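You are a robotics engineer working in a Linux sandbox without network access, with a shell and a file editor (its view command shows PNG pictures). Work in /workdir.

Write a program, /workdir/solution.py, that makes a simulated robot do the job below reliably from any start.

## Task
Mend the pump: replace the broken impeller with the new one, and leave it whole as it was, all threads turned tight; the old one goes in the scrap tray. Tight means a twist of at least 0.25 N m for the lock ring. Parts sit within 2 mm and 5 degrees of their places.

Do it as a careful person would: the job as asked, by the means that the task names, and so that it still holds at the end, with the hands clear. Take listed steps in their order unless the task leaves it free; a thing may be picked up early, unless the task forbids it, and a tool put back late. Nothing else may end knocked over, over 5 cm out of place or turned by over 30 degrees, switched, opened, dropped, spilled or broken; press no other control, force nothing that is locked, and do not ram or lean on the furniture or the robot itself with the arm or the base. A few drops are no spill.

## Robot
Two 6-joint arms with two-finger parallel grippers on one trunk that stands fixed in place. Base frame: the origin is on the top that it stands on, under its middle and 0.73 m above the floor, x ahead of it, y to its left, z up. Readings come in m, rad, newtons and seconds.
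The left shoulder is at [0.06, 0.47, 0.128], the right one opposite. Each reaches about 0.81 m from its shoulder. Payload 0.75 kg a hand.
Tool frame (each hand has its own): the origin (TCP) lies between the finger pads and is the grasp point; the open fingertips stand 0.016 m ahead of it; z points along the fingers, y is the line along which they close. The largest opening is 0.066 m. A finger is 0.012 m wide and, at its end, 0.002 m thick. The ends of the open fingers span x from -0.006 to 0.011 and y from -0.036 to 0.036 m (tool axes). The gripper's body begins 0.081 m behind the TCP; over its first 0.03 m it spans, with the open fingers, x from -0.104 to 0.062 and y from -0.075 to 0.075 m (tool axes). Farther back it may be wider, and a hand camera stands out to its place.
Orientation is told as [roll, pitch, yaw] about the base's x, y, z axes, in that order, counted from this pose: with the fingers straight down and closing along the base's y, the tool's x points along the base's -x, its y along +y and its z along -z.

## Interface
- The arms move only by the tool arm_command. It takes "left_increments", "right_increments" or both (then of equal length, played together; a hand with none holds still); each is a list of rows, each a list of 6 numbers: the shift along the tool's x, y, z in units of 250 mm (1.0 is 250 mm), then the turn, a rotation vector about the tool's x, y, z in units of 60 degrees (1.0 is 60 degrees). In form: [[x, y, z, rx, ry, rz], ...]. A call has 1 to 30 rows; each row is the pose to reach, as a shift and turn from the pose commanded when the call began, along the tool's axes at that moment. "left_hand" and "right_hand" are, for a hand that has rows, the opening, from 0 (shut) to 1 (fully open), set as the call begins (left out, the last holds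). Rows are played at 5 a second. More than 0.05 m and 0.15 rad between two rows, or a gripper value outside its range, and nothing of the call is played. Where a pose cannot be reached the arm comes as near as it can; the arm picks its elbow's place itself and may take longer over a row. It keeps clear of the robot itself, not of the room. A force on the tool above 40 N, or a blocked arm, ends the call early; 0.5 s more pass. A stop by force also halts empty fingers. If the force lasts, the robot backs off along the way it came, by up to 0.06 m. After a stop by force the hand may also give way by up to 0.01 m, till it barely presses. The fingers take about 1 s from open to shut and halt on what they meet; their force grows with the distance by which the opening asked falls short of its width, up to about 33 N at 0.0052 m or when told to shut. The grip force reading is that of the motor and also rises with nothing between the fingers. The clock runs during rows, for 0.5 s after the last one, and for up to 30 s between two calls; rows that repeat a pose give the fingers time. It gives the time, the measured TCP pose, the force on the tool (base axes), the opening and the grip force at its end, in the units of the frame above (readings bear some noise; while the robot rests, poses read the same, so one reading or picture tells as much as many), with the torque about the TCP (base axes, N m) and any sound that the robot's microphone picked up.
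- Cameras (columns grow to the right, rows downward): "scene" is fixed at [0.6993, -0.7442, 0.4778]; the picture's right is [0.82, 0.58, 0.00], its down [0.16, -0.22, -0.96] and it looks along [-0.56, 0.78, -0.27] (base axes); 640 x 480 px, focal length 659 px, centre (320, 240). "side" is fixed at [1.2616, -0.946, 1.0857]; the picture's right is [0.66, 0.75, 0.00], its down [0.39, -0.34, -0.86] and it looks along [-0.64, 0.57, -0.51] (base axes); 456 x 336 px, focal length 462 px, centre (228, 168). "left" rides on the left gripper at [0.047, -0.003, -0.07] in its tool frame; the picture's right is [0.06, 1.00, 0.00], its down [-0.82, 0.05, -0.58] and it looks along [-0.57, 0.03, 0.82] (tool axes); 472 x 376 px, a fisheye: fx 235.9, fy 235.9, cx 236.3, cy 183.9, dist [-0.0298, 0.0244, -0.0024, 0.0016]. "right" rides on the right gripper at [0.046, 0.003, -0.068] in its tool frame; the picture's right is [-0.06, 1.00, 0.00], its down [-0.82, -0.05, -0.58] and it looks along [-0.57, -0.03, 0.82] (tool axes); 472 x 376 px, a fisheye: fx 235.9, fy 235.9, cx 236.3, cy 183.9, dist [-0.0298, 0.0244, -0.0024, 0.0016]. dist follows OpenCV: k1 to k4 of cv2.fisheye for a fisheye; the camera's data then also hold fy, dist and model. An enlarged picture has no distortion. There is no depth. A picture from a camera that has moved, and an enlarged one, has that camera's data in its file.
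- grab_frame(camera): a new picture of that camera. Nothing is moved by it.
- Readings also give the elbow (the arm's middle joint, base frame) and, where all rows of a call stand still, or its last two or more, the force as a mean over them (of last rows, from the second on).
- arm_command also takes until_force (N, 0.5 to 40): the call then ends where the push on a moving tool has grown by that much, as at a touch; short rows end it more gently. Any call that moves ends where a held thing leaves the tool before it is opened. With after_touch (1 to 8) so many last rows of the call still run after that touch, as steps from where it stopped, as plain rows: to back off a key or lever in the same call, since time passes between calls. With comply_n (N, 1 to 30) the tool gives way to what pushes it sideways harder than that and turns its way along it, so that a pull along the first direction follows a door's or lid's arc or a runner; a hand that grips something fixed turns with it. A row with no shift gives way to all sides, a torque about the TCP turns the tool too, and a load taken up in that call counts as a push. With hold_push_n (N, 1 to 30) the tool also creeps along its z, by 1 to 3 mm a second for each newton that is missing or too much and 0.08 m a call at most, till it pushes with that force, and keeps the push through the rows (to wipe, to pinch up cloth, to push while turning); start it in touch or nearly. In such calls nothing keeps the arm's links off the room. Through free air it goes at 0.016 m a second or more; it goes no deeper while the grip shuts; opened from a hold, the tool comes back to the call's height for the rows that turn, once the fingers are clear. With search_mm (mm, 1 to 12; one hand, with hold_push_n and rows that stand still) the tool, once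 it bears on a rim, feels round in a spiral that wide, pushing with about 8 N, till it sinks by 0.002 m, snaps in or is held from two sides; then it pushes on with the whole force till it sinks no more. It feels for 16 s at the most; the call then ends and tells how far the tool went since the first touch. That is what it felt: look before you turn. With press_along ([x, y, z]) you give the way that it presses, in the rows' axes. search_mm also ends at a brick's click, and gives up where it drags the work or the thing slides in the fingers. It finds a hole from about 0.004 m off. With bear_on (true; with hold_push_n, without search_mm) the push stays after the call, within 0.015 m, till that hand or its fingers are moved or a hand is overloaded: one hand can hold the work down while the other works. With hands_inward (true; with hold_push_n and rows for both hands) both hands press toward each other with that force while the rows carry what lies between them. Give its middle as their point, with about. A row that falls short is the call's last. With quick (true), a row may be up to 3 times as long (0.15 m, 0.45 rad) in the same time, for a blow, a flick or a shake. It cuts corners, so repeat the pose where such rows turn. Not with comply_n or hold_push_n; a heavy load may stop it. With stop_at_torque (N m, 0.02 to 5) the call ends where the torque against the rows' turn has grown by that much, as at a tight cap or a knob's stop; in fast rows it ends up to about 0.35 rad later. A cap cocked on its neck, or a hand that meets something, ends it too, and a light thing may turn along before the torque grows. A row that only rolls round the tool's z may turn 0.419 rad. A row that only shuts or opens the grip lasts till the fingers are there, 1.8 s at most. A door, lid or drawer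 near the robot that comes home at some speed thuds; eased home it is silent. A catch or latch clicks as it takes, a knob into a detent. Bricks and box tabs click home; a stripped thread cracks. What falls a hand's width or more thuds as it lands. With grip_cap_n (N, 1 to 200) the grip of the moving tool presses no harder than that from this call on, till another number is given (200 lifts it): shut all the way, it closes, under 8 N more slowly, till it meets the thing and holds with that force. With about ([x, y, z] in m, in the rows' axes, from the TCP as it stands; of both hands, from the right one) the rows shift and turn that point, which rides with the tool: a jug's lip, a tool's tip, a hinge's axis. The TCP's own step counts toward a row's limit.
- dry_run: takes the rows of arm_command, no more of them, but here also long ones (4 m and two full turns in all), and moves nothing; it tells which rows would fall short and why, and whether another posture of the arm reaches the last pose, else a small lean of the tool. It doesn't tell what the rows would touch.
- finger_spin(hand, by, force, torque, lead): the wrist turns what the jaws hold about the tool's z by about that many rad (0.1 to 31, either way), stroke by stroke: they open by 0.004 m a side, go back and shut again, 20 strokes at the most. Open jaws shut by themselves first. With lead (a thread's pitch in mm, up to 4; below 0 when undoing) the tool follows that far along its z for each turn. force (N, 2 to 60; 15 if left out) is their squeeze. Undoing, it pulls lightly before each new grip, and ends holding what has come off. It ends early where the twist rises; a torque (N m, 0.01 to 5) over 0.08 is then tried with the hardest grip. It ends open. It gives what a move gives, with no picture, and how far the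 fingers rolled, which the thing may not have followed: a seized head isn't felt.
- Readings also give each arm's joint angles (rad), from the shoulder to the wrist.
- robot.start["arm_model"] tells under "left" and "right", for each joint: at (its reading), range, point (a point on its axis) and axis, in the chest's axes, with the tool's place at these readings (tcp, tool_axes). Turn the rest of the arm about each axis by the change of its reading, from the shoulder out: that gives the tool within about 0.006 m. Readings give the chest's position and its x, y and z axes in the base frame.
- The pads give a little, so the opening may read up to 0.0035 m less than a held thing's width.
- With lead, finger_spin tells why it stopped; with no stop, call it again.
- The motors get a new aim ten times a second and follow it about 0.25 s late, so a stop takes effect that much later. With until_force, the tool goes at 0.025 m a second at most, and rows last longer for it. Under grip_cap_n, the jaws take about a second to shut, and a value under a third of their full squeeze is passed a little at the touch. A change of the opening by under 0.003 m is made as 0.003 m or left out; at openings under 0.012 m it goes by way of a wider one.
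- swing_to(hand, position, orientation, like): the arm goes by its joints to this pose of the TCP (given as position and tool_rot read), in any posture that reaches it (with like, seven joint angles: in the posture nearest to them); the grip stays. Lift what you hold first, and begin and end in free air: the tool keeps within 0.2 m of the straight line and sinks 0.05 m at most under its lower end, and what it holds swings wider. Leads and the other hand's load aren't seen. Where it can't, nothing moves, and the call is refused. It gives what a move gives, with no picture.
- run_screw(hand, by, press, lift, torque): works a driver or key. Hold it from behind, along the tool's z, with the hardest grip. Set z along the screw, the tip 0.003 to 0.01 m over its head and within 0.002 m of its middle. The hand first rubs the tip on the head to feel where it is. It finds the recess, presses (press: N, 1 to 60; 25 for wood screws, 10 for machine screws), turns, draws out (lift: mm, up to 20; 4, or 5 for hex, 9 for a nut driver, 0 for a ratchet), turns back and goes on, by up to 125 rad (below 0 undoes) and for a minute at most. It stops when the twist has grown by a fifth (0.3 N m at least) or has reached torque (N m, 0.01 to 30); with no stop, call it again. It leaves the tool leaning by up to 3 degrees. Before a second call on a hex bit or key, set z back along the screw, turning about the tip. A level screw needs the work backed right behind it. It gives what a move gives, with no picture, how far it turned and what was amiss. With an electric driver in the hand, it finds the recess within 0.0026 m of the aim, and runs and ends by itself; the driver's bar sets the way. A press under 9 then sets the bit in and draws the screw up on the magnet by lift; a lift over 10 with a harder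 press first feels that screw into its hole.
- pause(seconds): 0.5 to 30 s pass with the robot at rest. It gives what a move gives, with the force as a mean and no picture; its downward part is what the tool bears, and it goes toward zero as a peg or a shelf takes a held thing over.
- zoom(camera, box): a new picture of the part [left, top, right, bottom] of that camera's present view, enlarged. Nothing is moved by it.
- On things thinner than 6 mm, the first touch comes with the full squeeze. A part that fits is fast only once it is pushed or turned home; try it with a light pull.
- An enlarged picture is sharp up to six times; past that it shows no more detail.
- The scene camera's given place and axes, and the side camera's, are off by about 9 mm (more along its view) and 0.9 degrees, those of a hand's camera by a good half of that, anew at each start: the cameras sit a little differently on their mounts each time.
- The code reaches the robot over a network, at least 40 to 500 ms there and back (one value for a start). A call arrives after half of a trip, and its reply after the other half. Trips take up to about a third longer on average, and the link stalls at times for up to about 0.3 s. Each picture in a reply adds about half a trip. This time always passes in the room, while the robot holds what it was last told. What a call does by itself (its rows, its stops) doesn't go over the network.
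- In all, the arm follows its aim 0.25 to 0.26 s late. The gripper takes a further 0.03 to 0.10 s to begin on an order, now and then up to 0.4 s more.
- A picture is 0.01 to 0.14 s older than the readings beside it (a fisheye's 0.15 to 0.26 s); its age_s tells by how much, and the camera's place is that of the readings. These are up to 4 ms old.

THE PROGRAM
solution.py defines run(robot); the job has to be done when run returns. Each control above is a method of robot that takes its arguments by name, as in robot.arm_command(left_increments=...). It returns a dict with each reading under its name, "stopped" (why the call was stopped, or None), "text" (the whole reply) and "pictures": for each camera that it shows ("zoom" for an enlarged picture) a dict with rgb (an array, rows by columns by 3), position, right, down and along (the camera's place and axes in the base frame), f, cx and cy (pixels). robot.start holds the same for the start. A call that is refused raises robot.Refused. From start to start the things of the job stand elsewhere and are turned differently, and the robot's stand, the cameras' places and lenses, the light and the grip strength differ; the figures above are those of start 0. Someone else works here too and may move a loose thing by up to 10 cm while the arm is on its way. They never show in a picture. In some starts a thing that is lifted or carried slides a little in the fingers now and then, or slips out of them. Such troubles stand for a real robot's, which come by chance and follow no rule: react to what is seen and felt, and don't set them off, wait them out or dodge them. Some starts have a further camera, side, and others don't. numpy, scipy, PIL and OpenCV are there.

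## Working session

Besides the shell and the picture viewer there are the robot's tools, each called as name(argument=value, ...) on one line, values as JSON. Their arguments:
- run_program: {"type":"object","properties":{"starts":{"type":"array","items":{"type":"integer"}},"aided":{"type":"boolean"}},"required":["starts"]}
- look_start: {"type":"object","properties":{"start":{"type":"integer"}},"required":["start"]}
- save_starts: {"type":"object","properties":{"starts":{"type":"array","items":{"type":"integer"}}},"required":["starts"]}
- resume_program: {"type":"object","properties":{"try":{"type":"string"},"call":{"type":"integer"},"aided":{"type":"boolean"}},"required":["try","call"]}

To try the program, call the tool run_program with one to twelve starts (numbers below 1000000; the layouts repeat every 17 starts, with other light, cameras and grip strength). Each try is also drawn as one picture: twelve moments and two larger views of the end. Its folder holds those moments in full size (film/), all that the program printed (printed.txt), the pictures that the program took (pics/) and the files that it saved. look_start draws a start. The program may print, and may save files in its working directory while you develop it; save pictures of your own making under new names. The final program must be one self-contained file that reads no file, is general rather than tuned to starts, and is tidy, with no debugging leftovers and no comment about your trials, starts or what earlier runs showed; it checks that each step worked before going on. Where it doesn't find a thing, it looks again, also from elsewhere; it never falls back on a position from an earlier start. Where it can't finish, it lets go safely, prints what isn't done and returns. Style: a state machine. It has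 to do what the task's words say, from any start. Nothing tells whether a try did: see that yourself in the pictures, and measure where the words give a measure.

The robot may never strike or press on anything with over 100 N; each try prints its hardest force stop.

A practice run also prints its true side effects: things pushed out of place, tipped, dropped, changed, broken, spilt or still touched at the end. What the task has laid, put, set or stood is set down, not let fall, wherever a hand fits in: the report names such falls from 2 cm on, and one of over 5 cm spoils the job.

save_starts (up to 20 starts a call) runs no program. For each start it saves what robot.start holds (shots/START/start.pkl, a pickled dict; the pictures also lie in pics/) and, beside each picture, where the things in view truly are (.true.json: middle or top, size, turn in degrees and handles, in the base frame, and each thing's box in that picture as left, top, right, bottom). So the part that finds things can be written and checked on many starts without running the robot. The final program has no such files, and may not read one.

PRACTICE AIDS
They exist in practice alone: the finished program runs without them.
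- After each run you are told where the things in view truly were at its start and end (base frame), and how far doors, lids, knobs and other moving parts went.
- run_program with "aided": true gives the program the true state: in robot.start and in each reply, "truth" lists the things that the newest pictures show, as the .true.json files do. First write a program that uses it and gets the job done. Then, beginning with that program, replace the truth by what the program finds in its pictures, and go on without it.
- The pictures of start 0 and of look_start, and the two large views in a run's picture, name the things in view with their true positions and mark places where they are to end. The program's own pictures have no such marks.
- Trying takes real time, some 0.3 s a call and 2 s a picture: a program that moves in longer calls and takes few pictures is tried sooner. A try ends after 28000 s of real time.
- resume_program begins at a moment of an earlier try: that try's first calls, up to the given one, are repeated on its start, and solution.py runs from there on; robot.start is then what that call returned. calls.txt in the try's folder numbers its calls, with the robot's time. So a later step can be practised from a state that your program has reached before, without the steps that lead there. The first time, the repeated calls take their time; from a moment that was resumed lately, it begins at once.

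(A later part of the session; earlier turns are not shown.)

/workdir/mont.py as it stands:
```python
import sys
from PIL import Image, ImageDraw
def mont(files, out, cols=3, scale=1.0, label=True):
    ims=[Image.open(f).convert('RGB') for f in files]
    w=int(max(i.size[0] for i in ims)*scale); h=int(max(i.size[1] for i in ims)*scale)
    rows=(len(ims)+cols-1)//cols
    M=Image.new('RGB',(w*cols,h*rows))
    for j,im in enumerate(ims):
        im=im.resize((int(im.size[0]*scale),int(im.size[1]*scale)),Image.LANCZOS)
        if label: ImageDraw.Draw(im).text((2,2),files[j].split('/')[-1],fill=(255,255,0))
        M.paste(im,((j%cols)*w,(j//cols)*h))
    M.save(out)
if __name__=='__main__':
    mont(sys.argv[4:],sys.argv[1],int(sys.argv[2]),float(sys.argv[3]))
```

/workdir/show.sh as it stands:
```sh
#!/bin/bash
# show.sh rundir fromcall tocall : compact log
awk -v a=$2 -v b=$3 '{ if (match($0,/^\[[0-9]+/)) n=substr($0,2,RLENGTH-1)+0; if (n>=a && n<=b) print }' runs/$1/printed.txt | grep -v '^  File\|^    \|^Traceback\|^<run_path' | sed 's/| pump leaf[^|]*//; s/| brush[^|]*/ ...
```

run_program(starts=[0,5], aided=true)

```text
start 0: the program ran to its end; ended at 736 s after 418 calls; force stops 0; side effects: none; picture: runs/028_start0/film.png
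truly, at the start (base frame, m): new impeller middle [0.167, -0.095, 0.041], turned 113.0 degrees; pump cover middle [0.185, 0.05, 0.105], turned 90.0 degrees; slip ring middle [0.185, 0.05, 0.09], turned 90.0 degrees; lock ring middle [0.185, 0.05, 0.082], turned 90.0 degrees; inlet strainer middle [0.185, 0.05, 0.133], turned 90.0 degrees; scrap tray top [0.151, 0.262, 0.004], turned 66.0 degrees; scrap tray middle [0.151, 0.262, 0.018], turned 66.0 degrees; pump body middle [0.185, 0.05, 0.038], turned 90.0 degrees; pump parts board middle [0.13, -0.212, 0.019], turned 95.0 degrees
truly, at the end (base frame, m): new impeller middle [0.185, 0.049, 0.056], turned 112.0 degrees; wear plate middle [0.184, 0.05, 0.08], turned 91.0 degrees; sealing ring middle [0.185, 0.05, 0.081], turned 87.0 degrees; pump cover middle [0.184, 0.05, 0.105], turned 90.0 degrees; slip ring middle [0.184, 0.05, 0.09], turned 90.0 degrees; lock ring middle [0.185, 0.05, 0.082], turned 74.0 degrees; inlet strainer middle [0.184, 0.05, 0.133], turned 90.0 degrees; broken impeller middle [0.149, 0.264, 0.036], turned 90.0 degrees; scrap tray top [0.151, 0.262, 0.004], turned 66.0 degrees; scrap tray middle [0.151, 0.262, 0.018], turned 66.0 degrees; pump parts board middle [0.13, -0.212, 0.019], turned 95.0 degrees; pump body middle [0.185, 0.05, 0.038], turned 90.0 degrees
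 pump 0.76 d [-0.2  0.7  0.2 -0.4 -0.3  0. ] [177.8  46.8   0.2] t0.5 y-0
[364 636s]   settled [ 0.3  0.6 -0.8]
[367 640s]   closed lock ring w 58.8 hold [-2.6 -0.  -1. ]
[371 653s]   stroke end tq 0.10 [177.8  46.8  93.5] t179.1 y-122
[372 653s]    TRUTH stroke body [185.  50.] 90.0 | new impel [ 0 -1 56] t0 | wear plat [-1  0 80] t0 | sealing r [ 0  0 81] t0 | pump cove [ -1   0 105] t0 | slip ring [-1  0 91] t0 | lock ring [ 0  0 84] t0 | inlet str [ -1   0 133] t0 | broken im [-36 214  36] t0 | pump leaf [-367   14  133] t0
[379 664s]   see_pump pump 0.73 d [-0.5  0.6  0.3 -0.4 -0.3 -0. ] [177.7  46.8   0.3] t0.5 y-0
[382 668s]   settled [-0.4  0.2 -0.1]
[385 674s]   closed lock ring w 58.1 hold [-3.6 -0.  -0. ]
[389 686s]   stroke end tq 0.03 [177.9  47.4  93. ] t179.3 y-122
[390 686s]    TRUTH stroke body [185.  50.] 90.0 | new impel [ 0 -1 56] t0 | wear plat [-1  0 80] t0 | sealing r [ 0  0 81] t0 | pump cove [ -1   0 105] t0 | slip ring [-1  0 91] t0 | lock ring [ 0  0 83] t0 | inlet str [ -1   0 133] t0 | broken im [-36 214  36] t0 | pump leaf [-367   14  133] t0
[397 696s]   see_pump pump 0.72 d [-0.7 -0.1  0.1 -0.4 -0.3 -0. ] [177.7  46.7   0.1] t0.5 y-0
[398 698s]   settled [ 0.9 -0.  -0.7]
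[401 703s]   closed lock ring w 57.8 hold [-2.5 -0.   0.4]
[404 710s] STOP stopped in row 18 (left hand): the torque grew by the amount asked; the commanded pose is now the measured one
[404 710s]   snug tq -0.31 idle 0.05 [178.8  47.2  92.8] t179.1 y-2
[409 717s]   tight 0.50 [178.8  47.1  92.6] t178.6 y-6
[409 717s]   stroke end tq 0.56 [178.8  47.1  92.6] t178.6 y-6
[410 717s]    TRUTH stroke body [185.  50.] 90.0 | new impel [ 0 -1 56] t0 | wear plat [-1  0 80] t0 | sealing r [ 0  0 81] t0 | pump cove [ -1   0 105] t0 | slip ring [-1  0 90] t0 | lock ring [ 0  0 82] t0 | inlet str [ -1   0 133] t0 | broken im [-36 214  36] t0 | pump leaf [-367   14  133] t0
[413 723s] ===== check cpu 57
[415 727s]   see_pump pump 0.59 d [-1.9 -1.1 -0.4 -0.3 -0.3 -0.3] [177.3  45.6  -0.4] t0.4 y-1
[415 727s]   inspect lock ring 0.84 d [ 0.3 -0.2 -0.4 -0.7 -0.4  0. ] [177.3  45.6  66.3] t1.2 y-1
[415 727s]   inspected lock ring (array([ 0.3, -0.2, -0.4]), np.float64(0.8))
[417 730s]   see_pump pump 0.58 d [-0.2  0.1 -0.4 -0.3 -0.3 -0.2] [177.1  45.7  -0.4] t0.4 y-1
[417 730s]   inspect cover 0.78 d [-0.  -0.1 -0.1 -0.5  0.  -0. ] [176.6  45.6  83.5] t0.8 y-1
[417 730s]   inspected cover (array([-0. , -0.1, -0.1]), np.float64(0.5))
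The pump is mended.
[418 736s] end cpu 59

start 5: the program ran to its end; ended at 1012 s after 525 calls; force stops 0; side effects: none; picture: runs/028_start5/film.png
truly, at the start (base frame, m): new impeller middle [0.288, -0.037, 0.018], turned -45.0 degrees; pump cover middle [0.185, 0.05, 0.105], turned 90.0 degrees; slip ring middle [0.185, 0.05, 0.09], turned 90.0 degrees; lock ring middle [0.185, 0.05, 0.082], turned 90.0 degrees; inlet strainer middle [0.185, 0.05, 0.133], turned 90.0 degrees; scrap tray top [0.131, 0.282, 0.004], turned 102.0 degrees; pump body middle [0.185, 0.05, 0.038], turned 90.0 degrees; scrap tray middle [0.131, 0.282, 0.018], turned 102.0 degrees; pump parts board middle [0.123, -0.222, 0.019], turned 94.0 degrees
truly, at the end (base frame, m): new impeller middle [0.185, 0.049, 0.056], turned 161.0 degrees; pump cover middle [0.185, 0.049, 0.105], turned 90.0 degrees; slip ring middle [0.185, 0.049, 0.09], turned 90.0 degrees; lock ring middle [0.185, 0.05, 0.082], turned 76.0 degrees; inlet strainer middle [0.185, 0.049, 0.133], turned 90.0 degrees; broken impeller middle [0.128, 0.285, 0.036], turned 90.0 degrees; scrap tray top [0.131, 0.282, 0.004], turned 102.0 degrees; scrap tray middle [0.131, 0.282, 0.018], turned 102.0 degrees; pump parts board middle [0.123, -0.222, 0.019], turned 94.0 degrees; pump body middle [0.185, 0.05, 0.038], turned 90.0 degrees
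p pump 0.65 d [-0.3 -1.2 -0.5  0.3  0.3  0. ] [185.8  52.3  -0.5] t0.4 y0
[469 900s]   settled [-0.2 -0.7  0.3]
[472 905s]   closed lock ring w 58.6 hold [-3.5 -0.  -0.4]
[476 918s]   stroke end tq 0.10 [186.9  53.7  93.2] t179.1 y-122
[477 918s]    TRUTH stroke body [185.  50.] 90.0 | new impel [ 0 -1 56] t0 | wear plat [ 0 -1 80] t0 | sealing r [ 0 -1 81] t0 | pump cove [  1  -1 105] t0 | slip ring [ 1 -1 91] t0 | lock ring [ 0  0 84] t0 | inlet str [  1  -1 133] t0 | broken im [-57 235  36] t0 | pump leaf [-371  -22  133] t0
[484 930s]   see_pump pump 0.67 d [-1.1 -2.1 -0.2  0.3  0.2 -0.1] [185.5  52.   -0.2] t0.4 y0
[486 934s]   settled [-0.  -0.4 -0.1]
[489 940s]   closed lock ring w 58.1 hold [-4.1 -0.   0.8]
[493 952s]   stroke end tq 0.06 [187.2  54.5  93.3] t179.4 y-122
[494 952s]    TRUTH stroke body [185.  50.] 90.0 | new impel [ 0 -1 56] t0 | wear plat [ 0 -1 80] t0 | sealing r [ 0 -1 81] t0 | pump cove [  1  -1 105] t0 | slip ring [ 1 -1 91] t0 | lock ring [ 0  0 83] t0 | inlet str [  1  -1 133] t0 | broken im [-57 235  36] t0 | pump leaf [-371  -22  133] t0
[501 964s]   see_pump pump 0.63 d [-1.1 -2.7 -0.   0.3  0.2  0.1] [185.8  52.2  -0. ] t0.4 y0
[505 971s]   settled [0.4 0.2 0.7]
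[508 976s]   closed lock ring w 57.9 hold [-2.9  0.   1. ]
[511 984s] STOP stopped in row 17 (left hand): the torque grew by the amount asked; the commanded pose is now the measured one
[511 984s]   snug tq -0.18 idle 0.07 [185.6  52.5  93.4] t179.9 y2
[516 990s]   tight 0.52 [185.7  52.7  92.9] t179.3 y-3
[516 990s]   stroke end tq 0.60 [185.7  52.7  92.9] t179.3 y-3
[517 990s]    TRUTH stroke body [185.  50.] 90.0 | new impel [ 0 -1 56] t0 | wear plat [ 0 -1 80] t0 | sealing r [ 0 -1 81] t0 | pump cove [  0  -1 105] t0 | slip ring [ 0 -1 90] t0 | lock ring [ 0  0 82] t0 | inlet str [  0  -1 133] t0 | broken im [-57 235  36] t0 | pump leaf [-371  -22  133] t0
[520 998s] ===== check cpu 67
[522 1002s]   see_pump pump 0.60 d [ 0.2 -1.9 -0.3 -0.1 -0.2 -0.7] [185.9  50.7  -0.3] t0.2 y-0
[522 1002s]   inspect lock ring 0.88 d [ 0.1  0.  -0.1 -0.7 -0.   0. ] [185.8  50.7  66.5] t0.9 y-0
[522 1002s]   inspected lock ring (array([ 0.1,  0. , -0.1]), np.float64(0.7))
[524 1005s]   see_pump pump 0.60 d [ 0.2 -0.2 -0.3 -0.1 -0.2  0.2] [186.1  50.6  -0.3] t0.2 y0
[524 1005s]   inspect cover 0.68 d [ 0.1 -0.3 -0.3 -0.2 -0.3 -0. ] [186.2  50.2  83.5] t0.6 y-0
[524 1005s]   inspected cover (array([ 0.1, -0.3, -0.3]), np.float64(0.4))
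The pump is mended.
[525 1012s] end cpu 70
```

View /workdir/runs/028_start5/film.png

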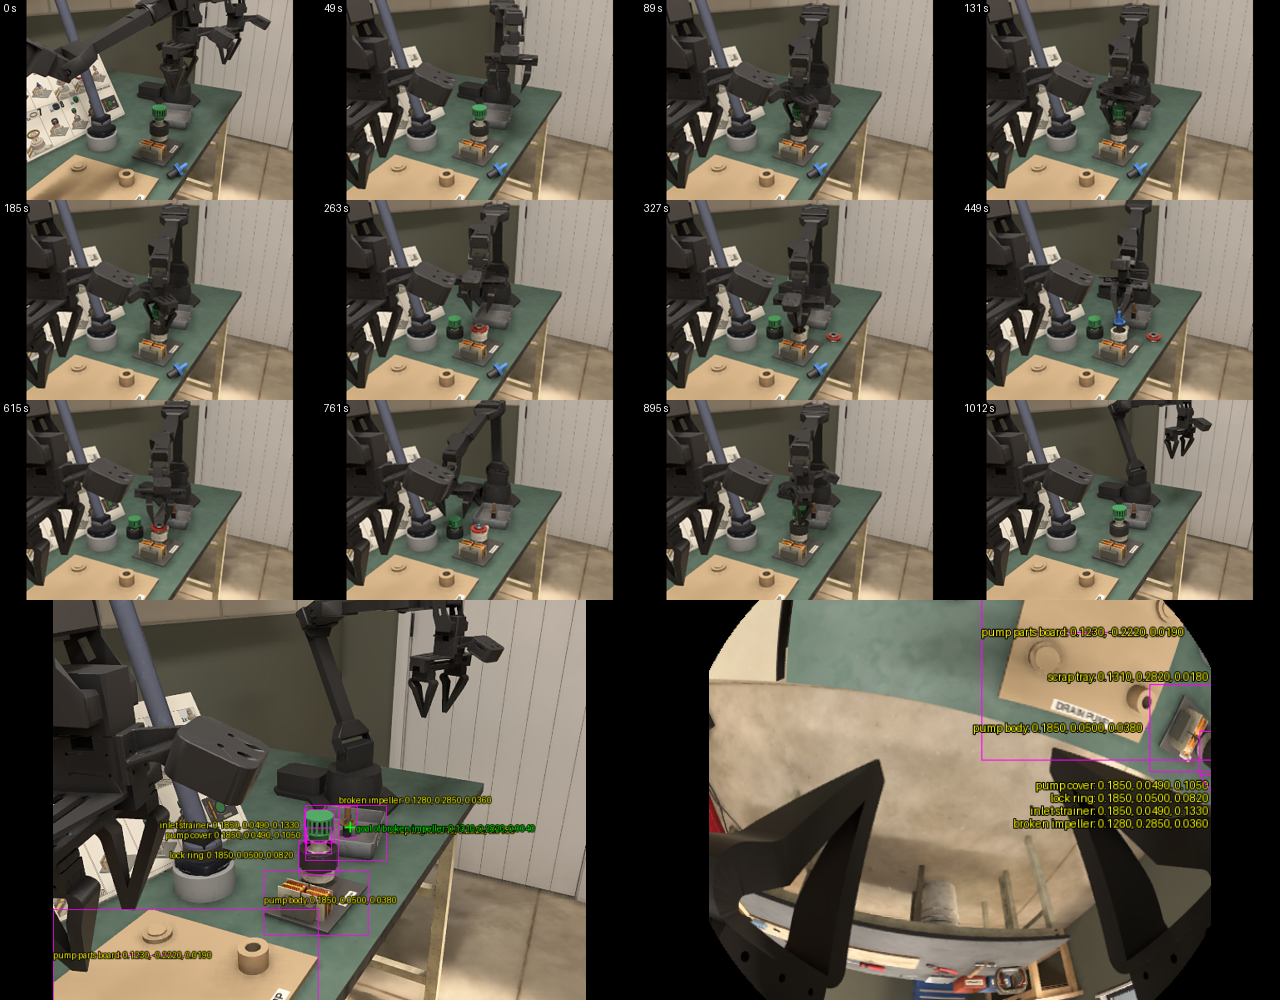

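```bash
cd /workdir; cp -r src /tmp/src_028; ./show.sh 028_start5 180 460 150 | grep -v "see_pump pump 0.[67]"
```

```text
[182 339s] patches (140, 131, 122) [(130, 286, 105)]
[184 344s] see_load old impeller 0.67 d [ 0.1 -0.1 -0.4 0.1 -0. 0. ] [134.2 286.8 50.6] t0.2 y1
[186 350s] step miss [-0.2 -0.9 1.1] lead [ -9.1 6. 10. 16.9 -6.8 -17.6] f [0.2, -0.5, 2.0]
[187 352s] step miss [-0.6 0.4 0.1] lead [ -8.9 8. 4.6 17.1 -4.3 -16.7] f [-0.4, 0.5, 1.3]
[187 352s] lowered old impeller rest -0.9 xy [-0.4 0.6] f [-0.4, 0.5, 1.3]
[191 358s] TRUTH released body [185. 50.] 90.0 | new impel [103 -87 18] t72 | pump cove [-120 48 21] t0 | lock ring [-120 47 15] t0 | inlet str [-120 
[192 358s] see old impeller 0.87 d [ 0.2 0.4 -0.3 -0.1 -0.1 -0. ] [129.7 287.2 2.6] t0.3 y0
[192 358s] ===== fit_new cpu 31
[208 394s] calibrated right [ 0. -0.1 0.3 0.4 0.2 -3.8] err 1.04 [184. 49.5 0. ] t0.0 y-0 mount [ 0.1 -2.6 3.8]
[210 398s] patches (66, 105, 156) [(288, -40, 0)]
[212 402s] patches (66, 105, 156) [(290, -34, 0)]
[213 402s] identify new impeller 0.36 d [-0.1 1.3 -3.8 0.1 -0.1 -2. ] [294.5 -29.5 -1.7] t0.1 y-2
[213 402s] identify new impeller 0.56 d [ 5.8 -4.1 -1.3 -0. -0. 11.1] [272.8 -60.2 7.8] t72.2 y56
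[213 402s] identify new impeller 0.67 d [ -5.2 3.4 -2.7 0. 0. -10.5] [273.4 -60.1 6.2] t72.2 y57
[213 402s] identify new impeller 0.27 d [ 2. -5.2 -5.5 0. -0. -3.6] [297.7 10.1 10.9] t72.2 y-94
[213 402s] plan new impeller ('left', (48.8), '[306.6 -9. 30.7] t143.9 y57', '[185.5 56.2 89.5] t143.9 y-75')
[217 416s] see new impeller 0.82 d [ 0.4 -2.5 2. -0.7 0.4 0.4] [273.8 -62.7 8.6] t72.9 y57
[219 418s] see new impeller 0.76 d [ 0.8 1.1 0.8 0. -0. -0.1] [274.6 -61.6 9.4] t72.9 y57
[220 421s] settled [-0.7 -0.6 -0.1]
[222 423s] see new impeller 0.71 d [ 0.1 0.8 0.8 0.1 -0.1 0.1] [274.7 -60.9 10.1] t72.8 y57
[225 430s] settled [-0.4 -0.2 -2.1]
[227 433s] closed new impeller w 10.6 hold [ 0.8 0. -1.6]
[229 436s] see_load new impeller 0.65 d [-0.1 -0.1 -0.7 -0.8 -0.2 0.1] [271.8 -58.7 27.7] t72.4 y57
[230 436s] TRUTH picked body [185. 50.] 90.0 | new impel [101 -85 36] t72 | wear plat [ 71 120 10] t0 | sealing r [ 72 120 11] t0 | pump cove [-120 48
[234 449s] see_load new impeller 0.56 d [ 0. -0.1 -0. 0.2 -0.2 -0. ] [188.6 49.9 73.9] t0.8 y-75
[236 453s] see_load new impeller 0.68 d [-0.1 -0.1 0.2 -0.3 1.3 0. ] [188.5 52.8 56.2] t1.2 y-75
[236 453s] see_pump pump 0.55 d [-0. 1. 0.7 -0.2 -0.6 0.2] [188.4 53. 0.7] t0.6 y-0
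[240 460s] settled [-1.1 0.2 0.5]
[241 463s] step miss [-1.4 -0.3 1.8] lead [ -5.3 8.5 2.6 39.6 -8.7 -40.5] f [0.2, 0.7, 2.7]
[242 465s] step miss [-0.7 -1.2 2.5] lead [-0.7 6.9 6.2 18.7 -9.6 -8.7] f [-1.3, -1.1, 3.0]
[243 468s] step miss [ 0.5 -1.7 5.4] lead [ -1.2 11.7 9.4 27.8 -11.9 -21.9] f [-1.4, 0.9, 8.7]
[244 470s] step miss [ 0.6 -2.7 4.1] lead [ -1.2 7.4 7.6 34.8 -1.7 -30.5] f [0.6, -3.1, 2.7]
[245 473s] step miss [ 0.7 -2.4 4.4] lead [ 1.8 8.6 7.2 14.2 -3.5 -8.2] f [0.3, -1.4, 2.6]
[246 476s] step miss [ 0.5 -2.1 3.8] lead [3.8 8.8 4.1 4.5 0.4 8. ] f [0.1, -2.8, 2.4]
[247 478s] step miss [ 0.7 -1.9 3.4] lead [ 2.6 8.9 2.1 13.8 3.9 -2.5] f [0.3, -2.3, 2.7]
[248 481s] step miss [ 0.2 -1.2 3.7] lead [ 1.4 10.6 4.1 22.7 3.1 -12.8] f [0.7, -2.5, 2.1]
[249 483s] step miss [ 0.4 -0.9 3.2] lead [ 1.6 9.9 4.1 35.3 -6.8 -21.8] f [0.3, 1.9, 4.4]
[249 483s] lowered new impeller rest -0.3 xy [ 1.4 -0. ] f [0.3, 1.9, 4.4]
[253 488s] TRUTH released body [185. 50.] 90.0 | new impel [ 0 0 56] t0 | wear plat [ 71 120 10] t0 | sealing r [ 72 120 11] t0 | pump cove [-120 48 2
[255 492s] see_pump pump 0.58 d [-1.4 -1.9 0.5 0.2 -0.2 -0.2] [186.4 51.8 0.5] t0.3 y-0
[255 492s] inspect new impeller 0.65 d [-0.3 0.7 -0.1 -0.6 -0. 0. ] [186.1 51.9 24.4] t0.5 y-0
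[255 492s] inspected new impeller (array([-0.3, 0.7, -0.1]), (0.6))
[255 492s] ===== fit_plate cpu 41
[255 492s] plan wear plate ('left', (58.6), '[259.4 169.2 33. ] t179.7 y-60', '[187.6 48.8 101.8] t179.7 y-60')
[258 498s] see wear plate 0.81 d [ 0. -0.6 -0.9 0.1 0. 0.1] [258. 171.4 0.8] t0.4 y0
[260 502s] see wear plate 0.82 d [0.4 0.3 0.3 0.2 0. 0. ] [258.4 171.8 1.1] t0.6 y0
[261 504s] settled [ 0.1 -0.2 1.3]
[263 506s] see wear plate 0.79 d [0. 0.5 0.5 0.2 0.1 0. ] [258.4 172.4 1.6] t0.8 y0
[267 513s] settled [-0.2 -0.1 -0.1]
[269 516s] closed wear plate w 29.4 hold [-0.4 -0. 0.3]
[271 518s] see_load wear plate 0.69 d [ 0.5 -0. -0.6 0. 0.4 0. ] [258.2 172.7 23.4] t1.2 y0
[272 518s] TRUTH picked body [185. 50.] 90.0 | new impel [ 0 0 56] t0 | wear plat [ 72 120 32] t0 | sealing r [ 72 120 33] t0 | pump cove [-120 48 21]
[276 529s] see_load wear plate 0.76 d [ 0.1 0. -0.2 -0.1 0.3 0. ] [185.3 51.5 105.9] t0.9 y0
[278 532s] see_load wear plate 0.77 d [ 0.3 -0.1 -0.5 0. 0.5 -0. ] [186.4 50.9 92.8] t0.5 y0
[280 536s] settled [ 0.2 0. -1.5]
[281 538s] step miss [ 0.7 -0.7 0.5] lead [ 0.2 3.3 2.2 7.6 -3.1 1.2] f [0.2, -0.8, 1.4]
[282 541s] step miss [ 0.5 -1. 1.4] lead [ 2.2 4.1 4. 7.9 -4.8 0.3] f [0.3, -0.4, 3.1]
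[283 543s] step miss [ 0.4 -2.5 4.3] lead [ 0.3 7. 9.7 8.6 -6.4 -1.5] f [0.4, -2.7, 7.6]
[284 546s] step miss [ 1.2 -3.8 8.1] lead [-1.7 15. 10.6 9.8 -2.2 -3.8] f [2.2, -4.8, 15.7]
[284 546s] lowered wear plate rest 12.1 xy [ 1.4 -4.2] f [2.2, -4.8, 15.7]
[286 548s] see_load wear plate 0.71 d [-0.2 0.1 -0. -0.6 11.8 0. ] [185.3 54.5 88.2] t12.0 y-0
[288 553s] settled [ 0.2 -0.5 0.8]
[289 555s] step miss [-0.6 0.7 0.2] lead [-0.3 4.1 -2.6 12.3 -2.1 -7.1] f [-0.5, 3.4, -1.2]
[290 557s] step miss [-1.2 -0.4 2.8] lead [ -3.6 7. 1.7 21.3 -4.4 -12.2] f [0.0, 2.3, 3.5]
[291 560s] step miss [-1.5 0.1 2.8] lead [-0.9 8.7 -0.3 13.8 -4.2 -3.5] f [1.2, -0.1, 1.5]
[292 563s] step miss [-0.6 -1.2 5.5] lead [ -3.2 9.2 8. 10.4 -10.2 -11. ] f [-0.9, 0.2, 8.8]
[293 565s] step miss [-0.1 -2.3 7.7] lead [-3.3 16. 3.8 11.6 0.4 -9.2] f [0.0, -1.8, 14.6]
[293 565s] lowered wear plate rest 5.3 xy [ 0. -2.5] f [0.0, -1.8, 14.6]
[295 567s] see_load wear plate 0.71 d [ 0. 0.1 0.2 -0.5 0.6 0. ] [185.5 52. 80.5] t1.6 y0
[295 567s] see_pump pump 0.59 d [ 0.8 0.6 0.8 0.7 -0. 0.1] [187. 53. 0.8] t0.7 y-0
[296 571s] settled [-0.7 0.1 -0.3]
[297 573s] step miss [ 0.7 -1.2 3.1] lead [ -2.5 2.3 7.7 12. -9.4 -11.6] f [-0.1, -1.2, 1.9]
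[298 576s] step miss [ 0.7 -0.5 3.1] lead [ 3.2 4.7 4.5 2.4 -8.2 -5.8] f [-0.4, 0.4, 1.4]
[299 578s] step miss [ 1. -1.4 6. ] lead [ 0.4 9.3 6.9 9.6 -8.6 0.5] f [-0.6, 0.9, 13.2]
[299 578s] lowered wear plate rest 5.0 xy [ 1.1 -1.5] f [-0.6, 0.9, 13.2]
[301 580s] see_load wear plate 0.77 d [ 0. -0. -0. -0.2 0. 0. ] [185.5 51.1 85. ] t0.6 y1
[302 584s] settled [-0.2 -0.2 0.7]
[303 586s] step miss [ 0.4 -0.7 2.5] lead [ 1. 7.1 0.2 5.3 -0.9 4.3] f [0.6, -0.5, 0.8]
[304 589s] step miss [ 0.5 -0.2 2.6] lead [ 0.2 5.9 3. 10.2 -7.3 -4.9] f [0.6, 3.6, 5.4]
[305 591s] step miss [ 0.9 -1.4 5.5] lead [-0.6 9.2 7.9 11.4 -9.4 -7.4] f [1.3, 1.0, 11.1]
[305 591s] lowered wear plate rest 4.6 xy [ 1. -1.5] f [1.3, 1.0, 11.1]
[307 593s] see_load wear plate 0.70 d [ 0. 0. -0. -0. -0.1 0. ] [187.8 53.6 81.3] t0.8 y0
[309 598s] settled [-0.4 0. 0.7]
[310 600s] step miss [ 0.8 -1.5 2.6] lead [ 1.3 3.5 6. 2.4 -5.5 6.1] f [-0.3, -0.7, 1.7]
[311 602s] step miss [ 1.1 -0.6 3.8] lead [ 1.7 7.1 5.4 6.5 -9.4 -3.3] f [0.3, -1.2, 0.8]
[312 605s] step miss [ 1.8 -1. 5.6] lead [ 1.3 11.3 4.7 11. -6.7 -4.5] f [-0.1, -0.1, 13.4]
[312 605s] lowered wear plate rest 4.6 xy [ 1.9 -1.1] f [-0.1, -0.1, 13.4]
[314 607s] see_load wear plate 0.78 d [ 0. -0. -0. -0.1 -0.4 0. ] [188. 49.7 82.7] t0.7 y1
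[317 613s] settled [0.6 0.1 1.8]
[318 616s] step miss [ 0.3 -0.4 0.7] lead [ 3.6 7.2 6. 8.2 -9.3 -1.7] f [0.6, 0.6, 4.7]
[319 618s] step miss [ 0.6 -1.6 4.4] lead [ 1.3 12.7 10.1 21.4 -10.9 -12.6] f [0.4, 1.1, 13.8]
[319 618s] lowered wear plate rest 6.0 xy [ 0.8 -1.7] f [0.4, 1.1, 13.8]
fit_plate: the wear plate does not go down to its place
[320 618s] TRUTH trouble body [185. 50.] 90.0 | new impel [ 0 -1 57] t4 | wear plat [ 1 -4 85] t0 | sealing r [ 1 -5 86] t0 | pump cove [-120 48 21] t
[324 627s] see_load wear plate 0.82 d [-0.2 -0.5 0.9 0.8 0.5 -0. ] [244.2 173. 18.9] t1.2 y0
[326 632s] step miss [ 1. -0.8 0.7] lead [ -3.6 9.3 5.2 20.7 -5.2 -18.7] f [0.4, -1.0, 1.9]
[327 634s] step miss [ 1.8 -1.3 3.2] lead [ -1.8 16.2 5.7 19.7 -5.6 -20.2] f [-1.9, -0.2, 13.7]
[328 637s] step miss [ 2.6 -2.3 5.5] lead [ -0.5 21.6 7.2 16.7 -5.6 -15.7] f [-3.3, 3.1, 17.2]
[328 637s] lowered wear plate rest 2.0 xy [ 2.8 -2.6] f [-3.3, 3.1, 17.2]
[332 643s] TRUTH released body [185. 50.] 90.0 | new impel [ 0 -1 56] t0 | wear plat [ 65 120 10] t0 | sealing r [ 66 119 11] t0 | pump cove [-120 48 
[333 643s] see wear plate 0.88 d [ 5.3 2.6 1.8 -0. -0. 0. ] [252.1 172. 1.8] t0.0 y0
[335 650s] ===== fit_plate cpu 51
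[335 650s] plan wear plate ('left', (58.8), '[253.6 169.4 33.1] t180.0 y-60', '[188.4 49.3 102. ] t179.6 y-60')
[338 654s] see wear plate 0.78 d [-0.2 -0.6 0.1 -0.1 -0. -0. ] [251.9 171.3 2. ] t0.2 y0
[340 658s] see wear plate 0.83 d [ 0.3 0.5 -0. -0.1 0. -0. ] [252.2 171.7 2. ] t0.3 y0
[341 660s] settled [-0.8 -0.5 -0.5]
[343 662s] see wear plate 0.78 d [ 0.2 0.3 0.3 -0.1 0.2 -0. ] [252.3 172. 2.2] t0.4 y0
[345 666s] settled [ 0.7 0.1 -0.3]
[347 668s] closed wear plate w 29.0 hold [-0.1 -0. -0.2]
[349 671s] see_load wear plate 0.83 d [ 0.4 -0.3 -0.1 0.1 -0.1 -0. ] [252.1 174. 22.2] t0.6 y0
[350 671s] TRUTH picked body [185. 50.] 90.0 | new impel [ 0 -1 56] t0 | wear plat [ 66 122 31] t1 | sealing r [ 66 122 32] t1 | pump cove [-120 48 21
[354 681s] see_load wear plate 0.75 d [ 0.1 0.1 -0.3 0.1 0.3 0. ] [186.9 53.3 105.4] t1.0 y-1
[356 684s] see_load wear plate 0.73 d [-0. -0. 0.1 -0. -0.1 -0. ] [186.4 52.1 91.9] t0.4 y0
[359 690s] settled [ 0.1 -0.4 1.6]
[360 692s] step miss [ 1. -1.2 0.2] lead [-1.9 4.9 5.3 7.5 -4. -0.7] f [-0.1, -0.7, 1.5]
[361 695s] step miss [ 1. -0.5 0.6] lead [ 2.7 2.5 4.5 7.1 -6.6 -0. ] f [1.5, -1.3, 0.6]
[362 697s] step miss [ 0.9 -0.7 0.1] lead [ 2.1 6.6 2.1 7.6 -2.5 -0.9] f [0.1, -1.0, 1.8]
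[363 700s] step miss [ 0.8 -0.8 0.5] lead [ 1.7 7.2 2.6 7.9 -2.6 0.4] f [-0.2, 2.1, 6.7]
[364 702s] step miss [ 0.4 -0.1 3.9] lead [ 1.5 12. 7. 7.5 -13.8 -0. ] f [-1.3, 2.8, 13.6]
[365 704s] step miss [0.1 0.5 5.7] lead [ 1.1 16.5 6.3 7.7 -16.7 -2.5] f [-0.7, 2.7, 16.8]
[365 704s] lowered wear plate rest 2.6 xy [0.1 0.5] f [-0.7, 2.7, 16.8]
[367 706s] see_load wear plate 0.72 d [ 0.2 -0.2 -0.2 -0.1 -5. -0. ] [187.4 50. 79.4] t4.5 y0
[371 714s] settled [-0. 0.4 0. ]
[372 716s] step miss [ 0.5 -2.4 1. ] lead [ 2.2 4.7 8.6 6.6 -6.7 -0.3] f [0.6, 1.1, 7.1]
[373 718s] step miss [ 1. -2.5 5. ] lead [ 2. 11.1 12.6 9.9 -12.1 1.7] f [0.7, -1.9, 16.1]
[373 718s] lowered wear plate rest 4.7 xy [ 1. -2.6] f [0.7, -1.9, 16.1]
[375 720s] see_load wear plate 0.84 d [ 0.1 0.1 -0.2 0.4 -0.9 0. ] [187.6 48.7 81.7] t0.8 y0
[376 722s] settled [-0.2 -0.4 -0.2]
[377 724s] step miss [ 0.5 -1. 1.2] lead [ 2.8 6.7 7.3 5.7 -7.9 -4. ] f [1.8, -0.9, 10.9]
[378 727s] step miss [ 0.5 -0.9 5.3] lead [ 2.8 16.7 6.2 5.7 -8.4 -6.9] f [-1.8, 0.6, 14.5]
[378 727s] lowered wear plate rest 4.9 xy [ 0.6 -1.1] f [-1.8, 0.6, 14.5]
[380 728s] see_load wear plate 0.81 d [ 0.2 -0.1 -0.1 0.1 -1.2 -0. ] [185.8 50.6 78.3] t0.8 y0
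[381 731s] settled [-0.4 0.3 -1.1]
[382 734s] step miss [ 0.4 -0.5 1. ] lead [ 2.6 2.6 10.9 9.1 -14.2 -2.6] f [1.8, -0.7, 4.0]
[383 736s] step miss [ 1.3 -0.7 1.4] lead [ 2.3 4. 10.4 12.3 -11.7 -7.4] f [2.2, -1.8, 11.9]
[384 738s] step miss [ 1.5 -0.6 3.8] lead [ 4.6 6.9 14.1 11.4 -17.5 1.6] f [0.5, 0.3, 13.9]
[385 740s] step miss [ 1.5 -0.4 6.1] lead [ 5.8 15.3 9.1 9.1 -13.2 1.8] f [2.3, -0.3, 17.4]
[385 740s] lowered wear plate rest 0.7 xy [ 1.5 -0.6] f [2.3, -0.3, 17.4]
[389 746s] TRUTH released body [185. 50.] 90.0 | new impel [ 0 0 56] t0 | wear plat [ 0 -1 80] t0 | sealing r [ 0 -2 81] t0 | pump cove [-120 48 21] t
[391 749s] inspect wear plate 0.72 d [ 0. -0.1 0.3 -1.4 0.2 -0. ] [186.3 50.7 71.1] t0.9 y-0
[391 749s] inspected wear plate (array([ 0. , -0.1, 0.3]), (1.4))
[391 749s] ===== fit_top cpu 58
[391 749s] plan cover ('left', (58.8), '[67.9 97.9 61.3] t179.9 y-78', '[186.9 47.6 147.8] t179.5 y-78')
[394 755s] see cover 0.75 d [-0.6 -0.2 -0.3 0.2 -0.2 0. ] [ 66.9 100.7 -2. ] t0.4 y72
[396 759s] see cover 0.77 d [ 0.8 0.6 0.2 0.2 -0.2 0. ] [ 67.8 101.4 -1.8] t0.7 y72
[397 761s] settled [-0.2 -0.1 0.2]
[399 764s] see cover 0.66 d [ 0.6 0. 0.4 -0. 0. 0. ] [ 68.4 101.4 -1.4] t0.7 y72
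[403 771s] settled [ 0.8 -0.7 0.2]
[405 774s] closed cover w 42.6 hold [ 1.1 0. -0.2]
[407 778s] see_load cover 0.83 d [ 0.2 -0.4 0.2 0.7 -1.3 -0. ] [ 68.4 104.6 36.6] t0.3 y72
[408 778s] TRUTH picked body [185. 50.] 90.0 | new impel [ 0 0 56] t0 | wear plat [ 0 -1 80] t0 | sealing r [ 0 -2 81] t0 | pump cove [-119 52 60] t1 
[412 787s] see_load cover 0.91 d [-0.1 -0. 0.1 0.1 0.2 -0. ] [188.3 50.6 118.2] t0.8 y72
[414 790s] see_load cover 0.92 d [ 0. -0. -0. -0. -0.1 -0. ] [184.2 49.4 105.8] t0.0 y71
[416 794s] settled [ 0.2 0.2 -0. ]
[417 797s] step miss [-0.2 -0.2 1.5] lead [-1.5 2.1 5.8 9.5 -8.5 -1.2] f [1.8, -1.9, 1.7]
[418 799s] step miss [-0.2 -0.3 1.2] lead [-1.5 3. 3.5 9.3 -5.2 -2.5] f [1.0, -1.7, 1.4]
[419 801s] step miss [-0.2 -0.2 2.5] lead [-2.2 4.3 5.9 11.3 -8.7 -3.7] f [-0.1, -1.0, 2.1]
[420 804s] step miss [-0.2 -0.8 1.7] lead [-5.2 1. 8.2 13.3 -8.9 -3.3] f [0.1, -1.7, 2.6]
[421 806s] step miss [ 0.1 -0.3 0.2] lead [-2.8 3.7 -0.9 9.9 0.3 0. ] f [-0.2, -3.2, 8.3]
[421 806s] lowered cover rest -0.3 xy [-0.5 -0.2] f [-0.2, -3.2, 8.3]
[425 812s] TRUTH released body [185. 50.] 90.0 | new impel [ 0 -1 56] t0 | wear plat [ 0 -1 80] t0 | sealing r [ 0 -1 81] t0 | pump cove [ 0 -1 105] t
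[427 815s] inspect cover 0.70 d [ 0.2 -0.4 -0.4 -0.3 -0.3 0. ] [186. 50.3 83.4] t0.6 y-0
[427 815s] inspected cover (array([ 0.2, -0.4, -0.4]), (0.4))
[427 815s] ===== tighten cpu 63
[429 818s] inspect lock ring 0.76 d [-0. 0.1 0.1 -0.9 -0.3 -0. ] [185.8 51. 74. ] t1.2 y-0
[429 818s] inspected lock ring (array([-0. , 0.1, 0.1]), (1.0))
[436 835s] settled [ 0.1 -0.2 -1.1]
[439 840s] closed lock ring w 58.6 hold [-3.4 0. 1.7]
[443 853s] stroke end tq 0.10 [186.9 53.5 99.8] t179.6 y-121
[444 853s] TRUTH stroke body [185. 50.] 90.0 | new impel [ 0 -1 56] t0 | wear plat [ 0 -1 80] t0 | sealing r [ 0 -1 81] t0 | pump cove [ 1 -1 105] t0 
[453 868s] settled [-0.3 -0. -1.4]
[456 874s] closed lock ring w 58.8 hold [-2.7 0. -0.2]
[460 886s] stroke end tq 0.07 [186.5 53. 95.7] t179.6 y-121
```

```bash
cd /workdir && ./show.sh 028_start5 0 56 130 | grep -v "identify\|patches"; ./show.sh 028_start5 275 320 130 | grep see_pump; R=runs/028_start5; python3 mont.py /tmp/m.png 3 1 $R/m0278_*  $R/s0320* $R/m0301_* $R/m0255_*see_pump*; ./show.sh 028_start0 225 300 130 | grep -v "step miss"
```

```text
[0 0s] ===== prepare cpu 1
[4 8s] align_camera fingers 0.99 d [ 0.2 -1. -0.5 0.4 0. -0.1] 
[6 10s] align_camera fingers 0.99 d [ 0.1 2.8 -3.9 0.3 0.1 -0.7] 
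[6 10s] ===== survey cpu 1
[13 26s] see_pump pump 0.60 d [-0.7 1.4 1.6 0.9 0.2 0.2] [186.9 57.5 -3.9] t2.0 y-0
[15 29s] see_pump pump 0.70 d [ 0.8 -0.9 -1.1 -0.7 -0.2 -0.1] [187.9 55.7 -5. ] t1.3 y-0
[17 35s] see_pump pump 0.67 d [-0.8 1.2 -0.4 0.3 0.2 0.1] [186.8 57.2 -5.3] t1.5 y-0
[19 42s] see_pump pump 0.62 d [ 0.2 -2.2 0.2 -0.5 -0.2 -0.1] [187.3 54.4 -5.2] t1.1 y-0
[21 45s] see_pump pump 0.59 d [ 0.9 0.8 -0.2 0.1 -0.2 -0.1] [188.4 55.3 -5.4] t1.2 y-1
[23 49s] see_pump pump 0.64 d [-0.9 1. 3. 0.9 1.2 0.1] [185.8 57.5 -2.3] t2.2 y-0
[25 53s] see_pump pump 0.63 d [-0.2 -0.7 -3.2 -0.4 -1. -0. ] [187. 56.3 -5.5] t1.7 y-0
[25 53s] calibrated left [-0. -1.1 0.8 0.3 -1. 0.3] err 1.01 [185.6 51.4 0. ] t0.0 y-0 mount [-0.2 0.6 0.5]
[35 70s] ===== open_top cpu 12
[38 77s] see_pump pump 0.69 d [-0. -0.7 -0.5 -0.1 -0.2 0. ] [185.8 50.6 -0.5] t0.2 y-0
[40 81s] see_pump pump 0.64 d [ 0.6 1. -0. -0.1 -0.2 0.3] [186.5 51.6 -0. ] t0.3 y0
[43 87s] settled [0.9 0.3 0.7]
[46 92s] closed lock ring w 57.9 hold [-2.5 0. 2. ]
[49 96s] see_pump pump 0.63 d [ 0.8 0.1 0.6 -0.2 -0.3 0. ] [187.4 51.5 0.6] t0.4 y0
[51 101s] stroke end tq -0.07 [186.3 54.4 95.6] t179.3 y83
[52 101s] TRUTH stroke body [185. 50.] 90.0 | new impel [103 -87 18] t72 | pump cove [ 0 0 105] t0 | slip ring [ 0 0 91] t0 | lock
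[276 529s] see_pump pump 0.63 d [-0.2 -0.2 0.4 0.3 -0.2 -0. ] [186.4 51.6 0.4] t0.4 y-0
[278 532s] see_pump pump 0.62 d [ 0.2 0.1 0.8 0.4 -0.3 0.1] [186.6 52. 0.8] t0.5 y-0
[286 548s] see_pump pump 0.74 d [-0.1 0. 0.7 0.8 -0.2 0.1] [186.5 52.5 0.7] t0.8 y-0
[295 567s] see_pump pump 0.59 d [ 0.8 0.6 0.8 0.7 -0. 0.1] [187. 53. 0.8] t0.7 y-0
[301 580s] see_pump pump 0.62 d [-0.2 -0.2 1.2 0.7 -0.1 -0. ] [186.9 52.7 1.2] t0.7 y-0
[307 593s] see_pump pump 0.64 d [-0.5 -0.2 1.1 0.6 -0.3 0. ] [186.7 52.4 1.1] t0.7 y-0
[314 607s] see_pump pump 0.62 d [ 0.7 0.4 0.7 0.3 -0.2 -0.2] [187.3 52.3 0.7] t0.4 y-0
[228 390s] see_load new impeller 0.77 d [ 0.2 -0.2 -0.2 0.4 -0.2 0. ] [177.1 45.4 61.9] t0.9 y-0
[228 390s] see_pump pump 0.74 d [ 0.2 -0.4 0.5 0.3 -0.2 0. ] [178.5 46.6 0.5] t0.4 y-0
[230 392s] see_load new impeller 0.77 d [ 0.1 -0. -0.2 -0.1 -0.1 -0. ] [177.9 45.8 56.7] t0.1 y0
[230 392s] see_pump pump 0.73 d [-0.3 0.1 0.6 0.3 -0.1 0. ] [178. 46.7 0.6] t0.3 y-0
[234 399s] settled [-0.3 -0. -0.7]
[243 418s] lowered new impeller rest -0.5 xy [0. 0.6] f [1.1, 6.5, 14.0]
[247 424s] TRUTH released body [185. 50.] 90.0 | new impel [ 0 0 56] t0 | wear plat [-188 123 10] t0 | sealing r [-188 123 11] t0 
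[249 425s] see_pump pump 0.75 d [-0.1 0. 0.5 0.3 -0.2 -0. ] [178.1 46.7 0.5] t0.4 y-0
[249 425s] inspect new impeller 0.66 d [-0.3 -0.4 -0.2 0.5 0.7 -0. ] [177. 46.6 24.2] t0.9 y-0
[249 425s] inspected new impeller (array([-0.3, -0.4, -0.2]), (0.8))
[249 425s] ===== fit_plate cpu 39
[249 425s] plan wear plate ('left', (55.1), '[ -8.2 168.3 30.5] t179.8 y-76', '[178.4 43.2 101.8] t179.6 y-76')
[253 437s] see wear plate 0.96 d [-0.2 -0.1 -0.1 0.1 0.1 0. ] [ -9.3 171.2 -0.9] t0.3 y-1
[255 440s] see wear plate 0.92 d [ 0.4 0.3 0. 0.2 0.1 -0. ] [ -8.9 171.6 -0.8] t0.5 y-1
[256 442s] settled [ 0.6 -0.1 -0.5]
[258 444s] see wear plate 0.85 d [-0.3 -0.2 -0.1 -0.1 0.1 0. ] [ -9.2 171.4 -0.9] t0.5 y-1
[260 446s] closed wear plate w 30.3 hold [0.3 0. 0.3]
[262 449s] see_load wear plate 0.75 d [ 0.3 0. 0.3 0.2 -0.6 0. ] [-10. 171.9 17.7] t0.4 y-0
[263 449s] TRUTH picked body [185. 50.] 90.0 | new impel [ 0 0 56] t0 | wear plat [-189 123 29] t0 | sealing r [-189 123 30] t0 | 
[266 458s] see_load wear plate 0.63 d [ 0.1 -0.1 -0.2 0.2 0.4 -0. ] [172.8 44.7 109.2] t0.6 y-1
[266 458s] see_pump pump 0.57 d [-0.3 0.6 0.4 -0.1 -0.1 0.1] [177.6 46.8 0.4] t0.1 y-0
[268 461s] see_load wear plate 0.66 d [ 0.4 0. -0.8 0.1 0.8 0. ] [177.4 47. 92.2] t0.9 y-1
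[268 461s] see_pump pump 0.62 d [-0.2 -0.2 0.5 -0.1 -0.1 -0.3] [177.5 46.5 0.5] t0.2 y-1
[270 466s] settled [-0.1 0.5 -1.2]
[275 477s] lowered wear plate rest 3.7 xy [ 0.9 -0.2] f [0.0, 2.2, 14.7]
[277 479s] see_load wear plate 0.70 d [ 0.4 0. -0.3 0.2 -1.8 0. ] [177.3 44.6 81.7] t2.2 y-1
[277 479s] see_pump pump 0.61 d [ 0.2 -0.1 0.8 -0.1 -0.2 0. ] [177.7 46.4 0.8] t0.2 y-1
[278 482s] settled [-0. -0.2 -0.3]
[281 488s] lowered wear plate rest 0.2 xy [-0.1 -0. ] f [2.4, -1.4, 10.8]
[285 494s] TRUTH released body [185. 50.] 90.0 | new impel [ 0 -1 56] t0 | wear plat [ 0 -1 80] t0 | sealing r [-1 0 81] t0 | pump
[287 496s] see_pump pump 0.64 d [-0.2 -0. 1. 0.3 -0.2 0.1] [177.6 46.9 1. ] t0.3 y-0
[287 496s] inspect wear plate 0.87 d [-0.2 -0.4 -0.8 -0.4 1.5 0. ] [176.8 46.1 70.2] t1.4 y-0
[287 496s] inspected wear plate (array([-0.2, -0.4, -0.8]), (1.6))
[287 496s] ===== fit_top cpu 46
[287 496s] plan cover ('left', (58.5), '[61. 96.8 63.2] t179.9 y-79', '[177.7 43.2 148. ] t179.7 y-79')
[290 500s] see cover 0.74 d [-0.4 -0. 0.2 0.1 0.2 -0. ] [59.8 99.8 0.4] t0.2 y71
[292 503s] see cover 0.71 d [ 0.1 -0.2 -0.4 -0. 0.1 0. ] [60. 99.5 0. ] t0.3 y71
[293 506s] settled [-0. -0.4 -0. ]
[295 508s] see cover 0.70 d [ 0.1 0. -0.1 -0.1 0. 0. ] [60.1 99.5 -0.1] t0.4 y71
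[297 511s] closed cover w 42.8 hold [-2.2 0. -2.6]
[299 515s] see_load cover 0.78 d [ 0.3 -0. 0.1 0.1 -0.3 0. ] [60. 99.9 38.2] t0.4 y71
[300 515s] TRUTH picked body [185. 50.] 90.0 | new impel [ 0 -1 56] t0 | wear plat [ 0 -1 80] t0 | sealing r [-1 0 81] t0 | pump c
```

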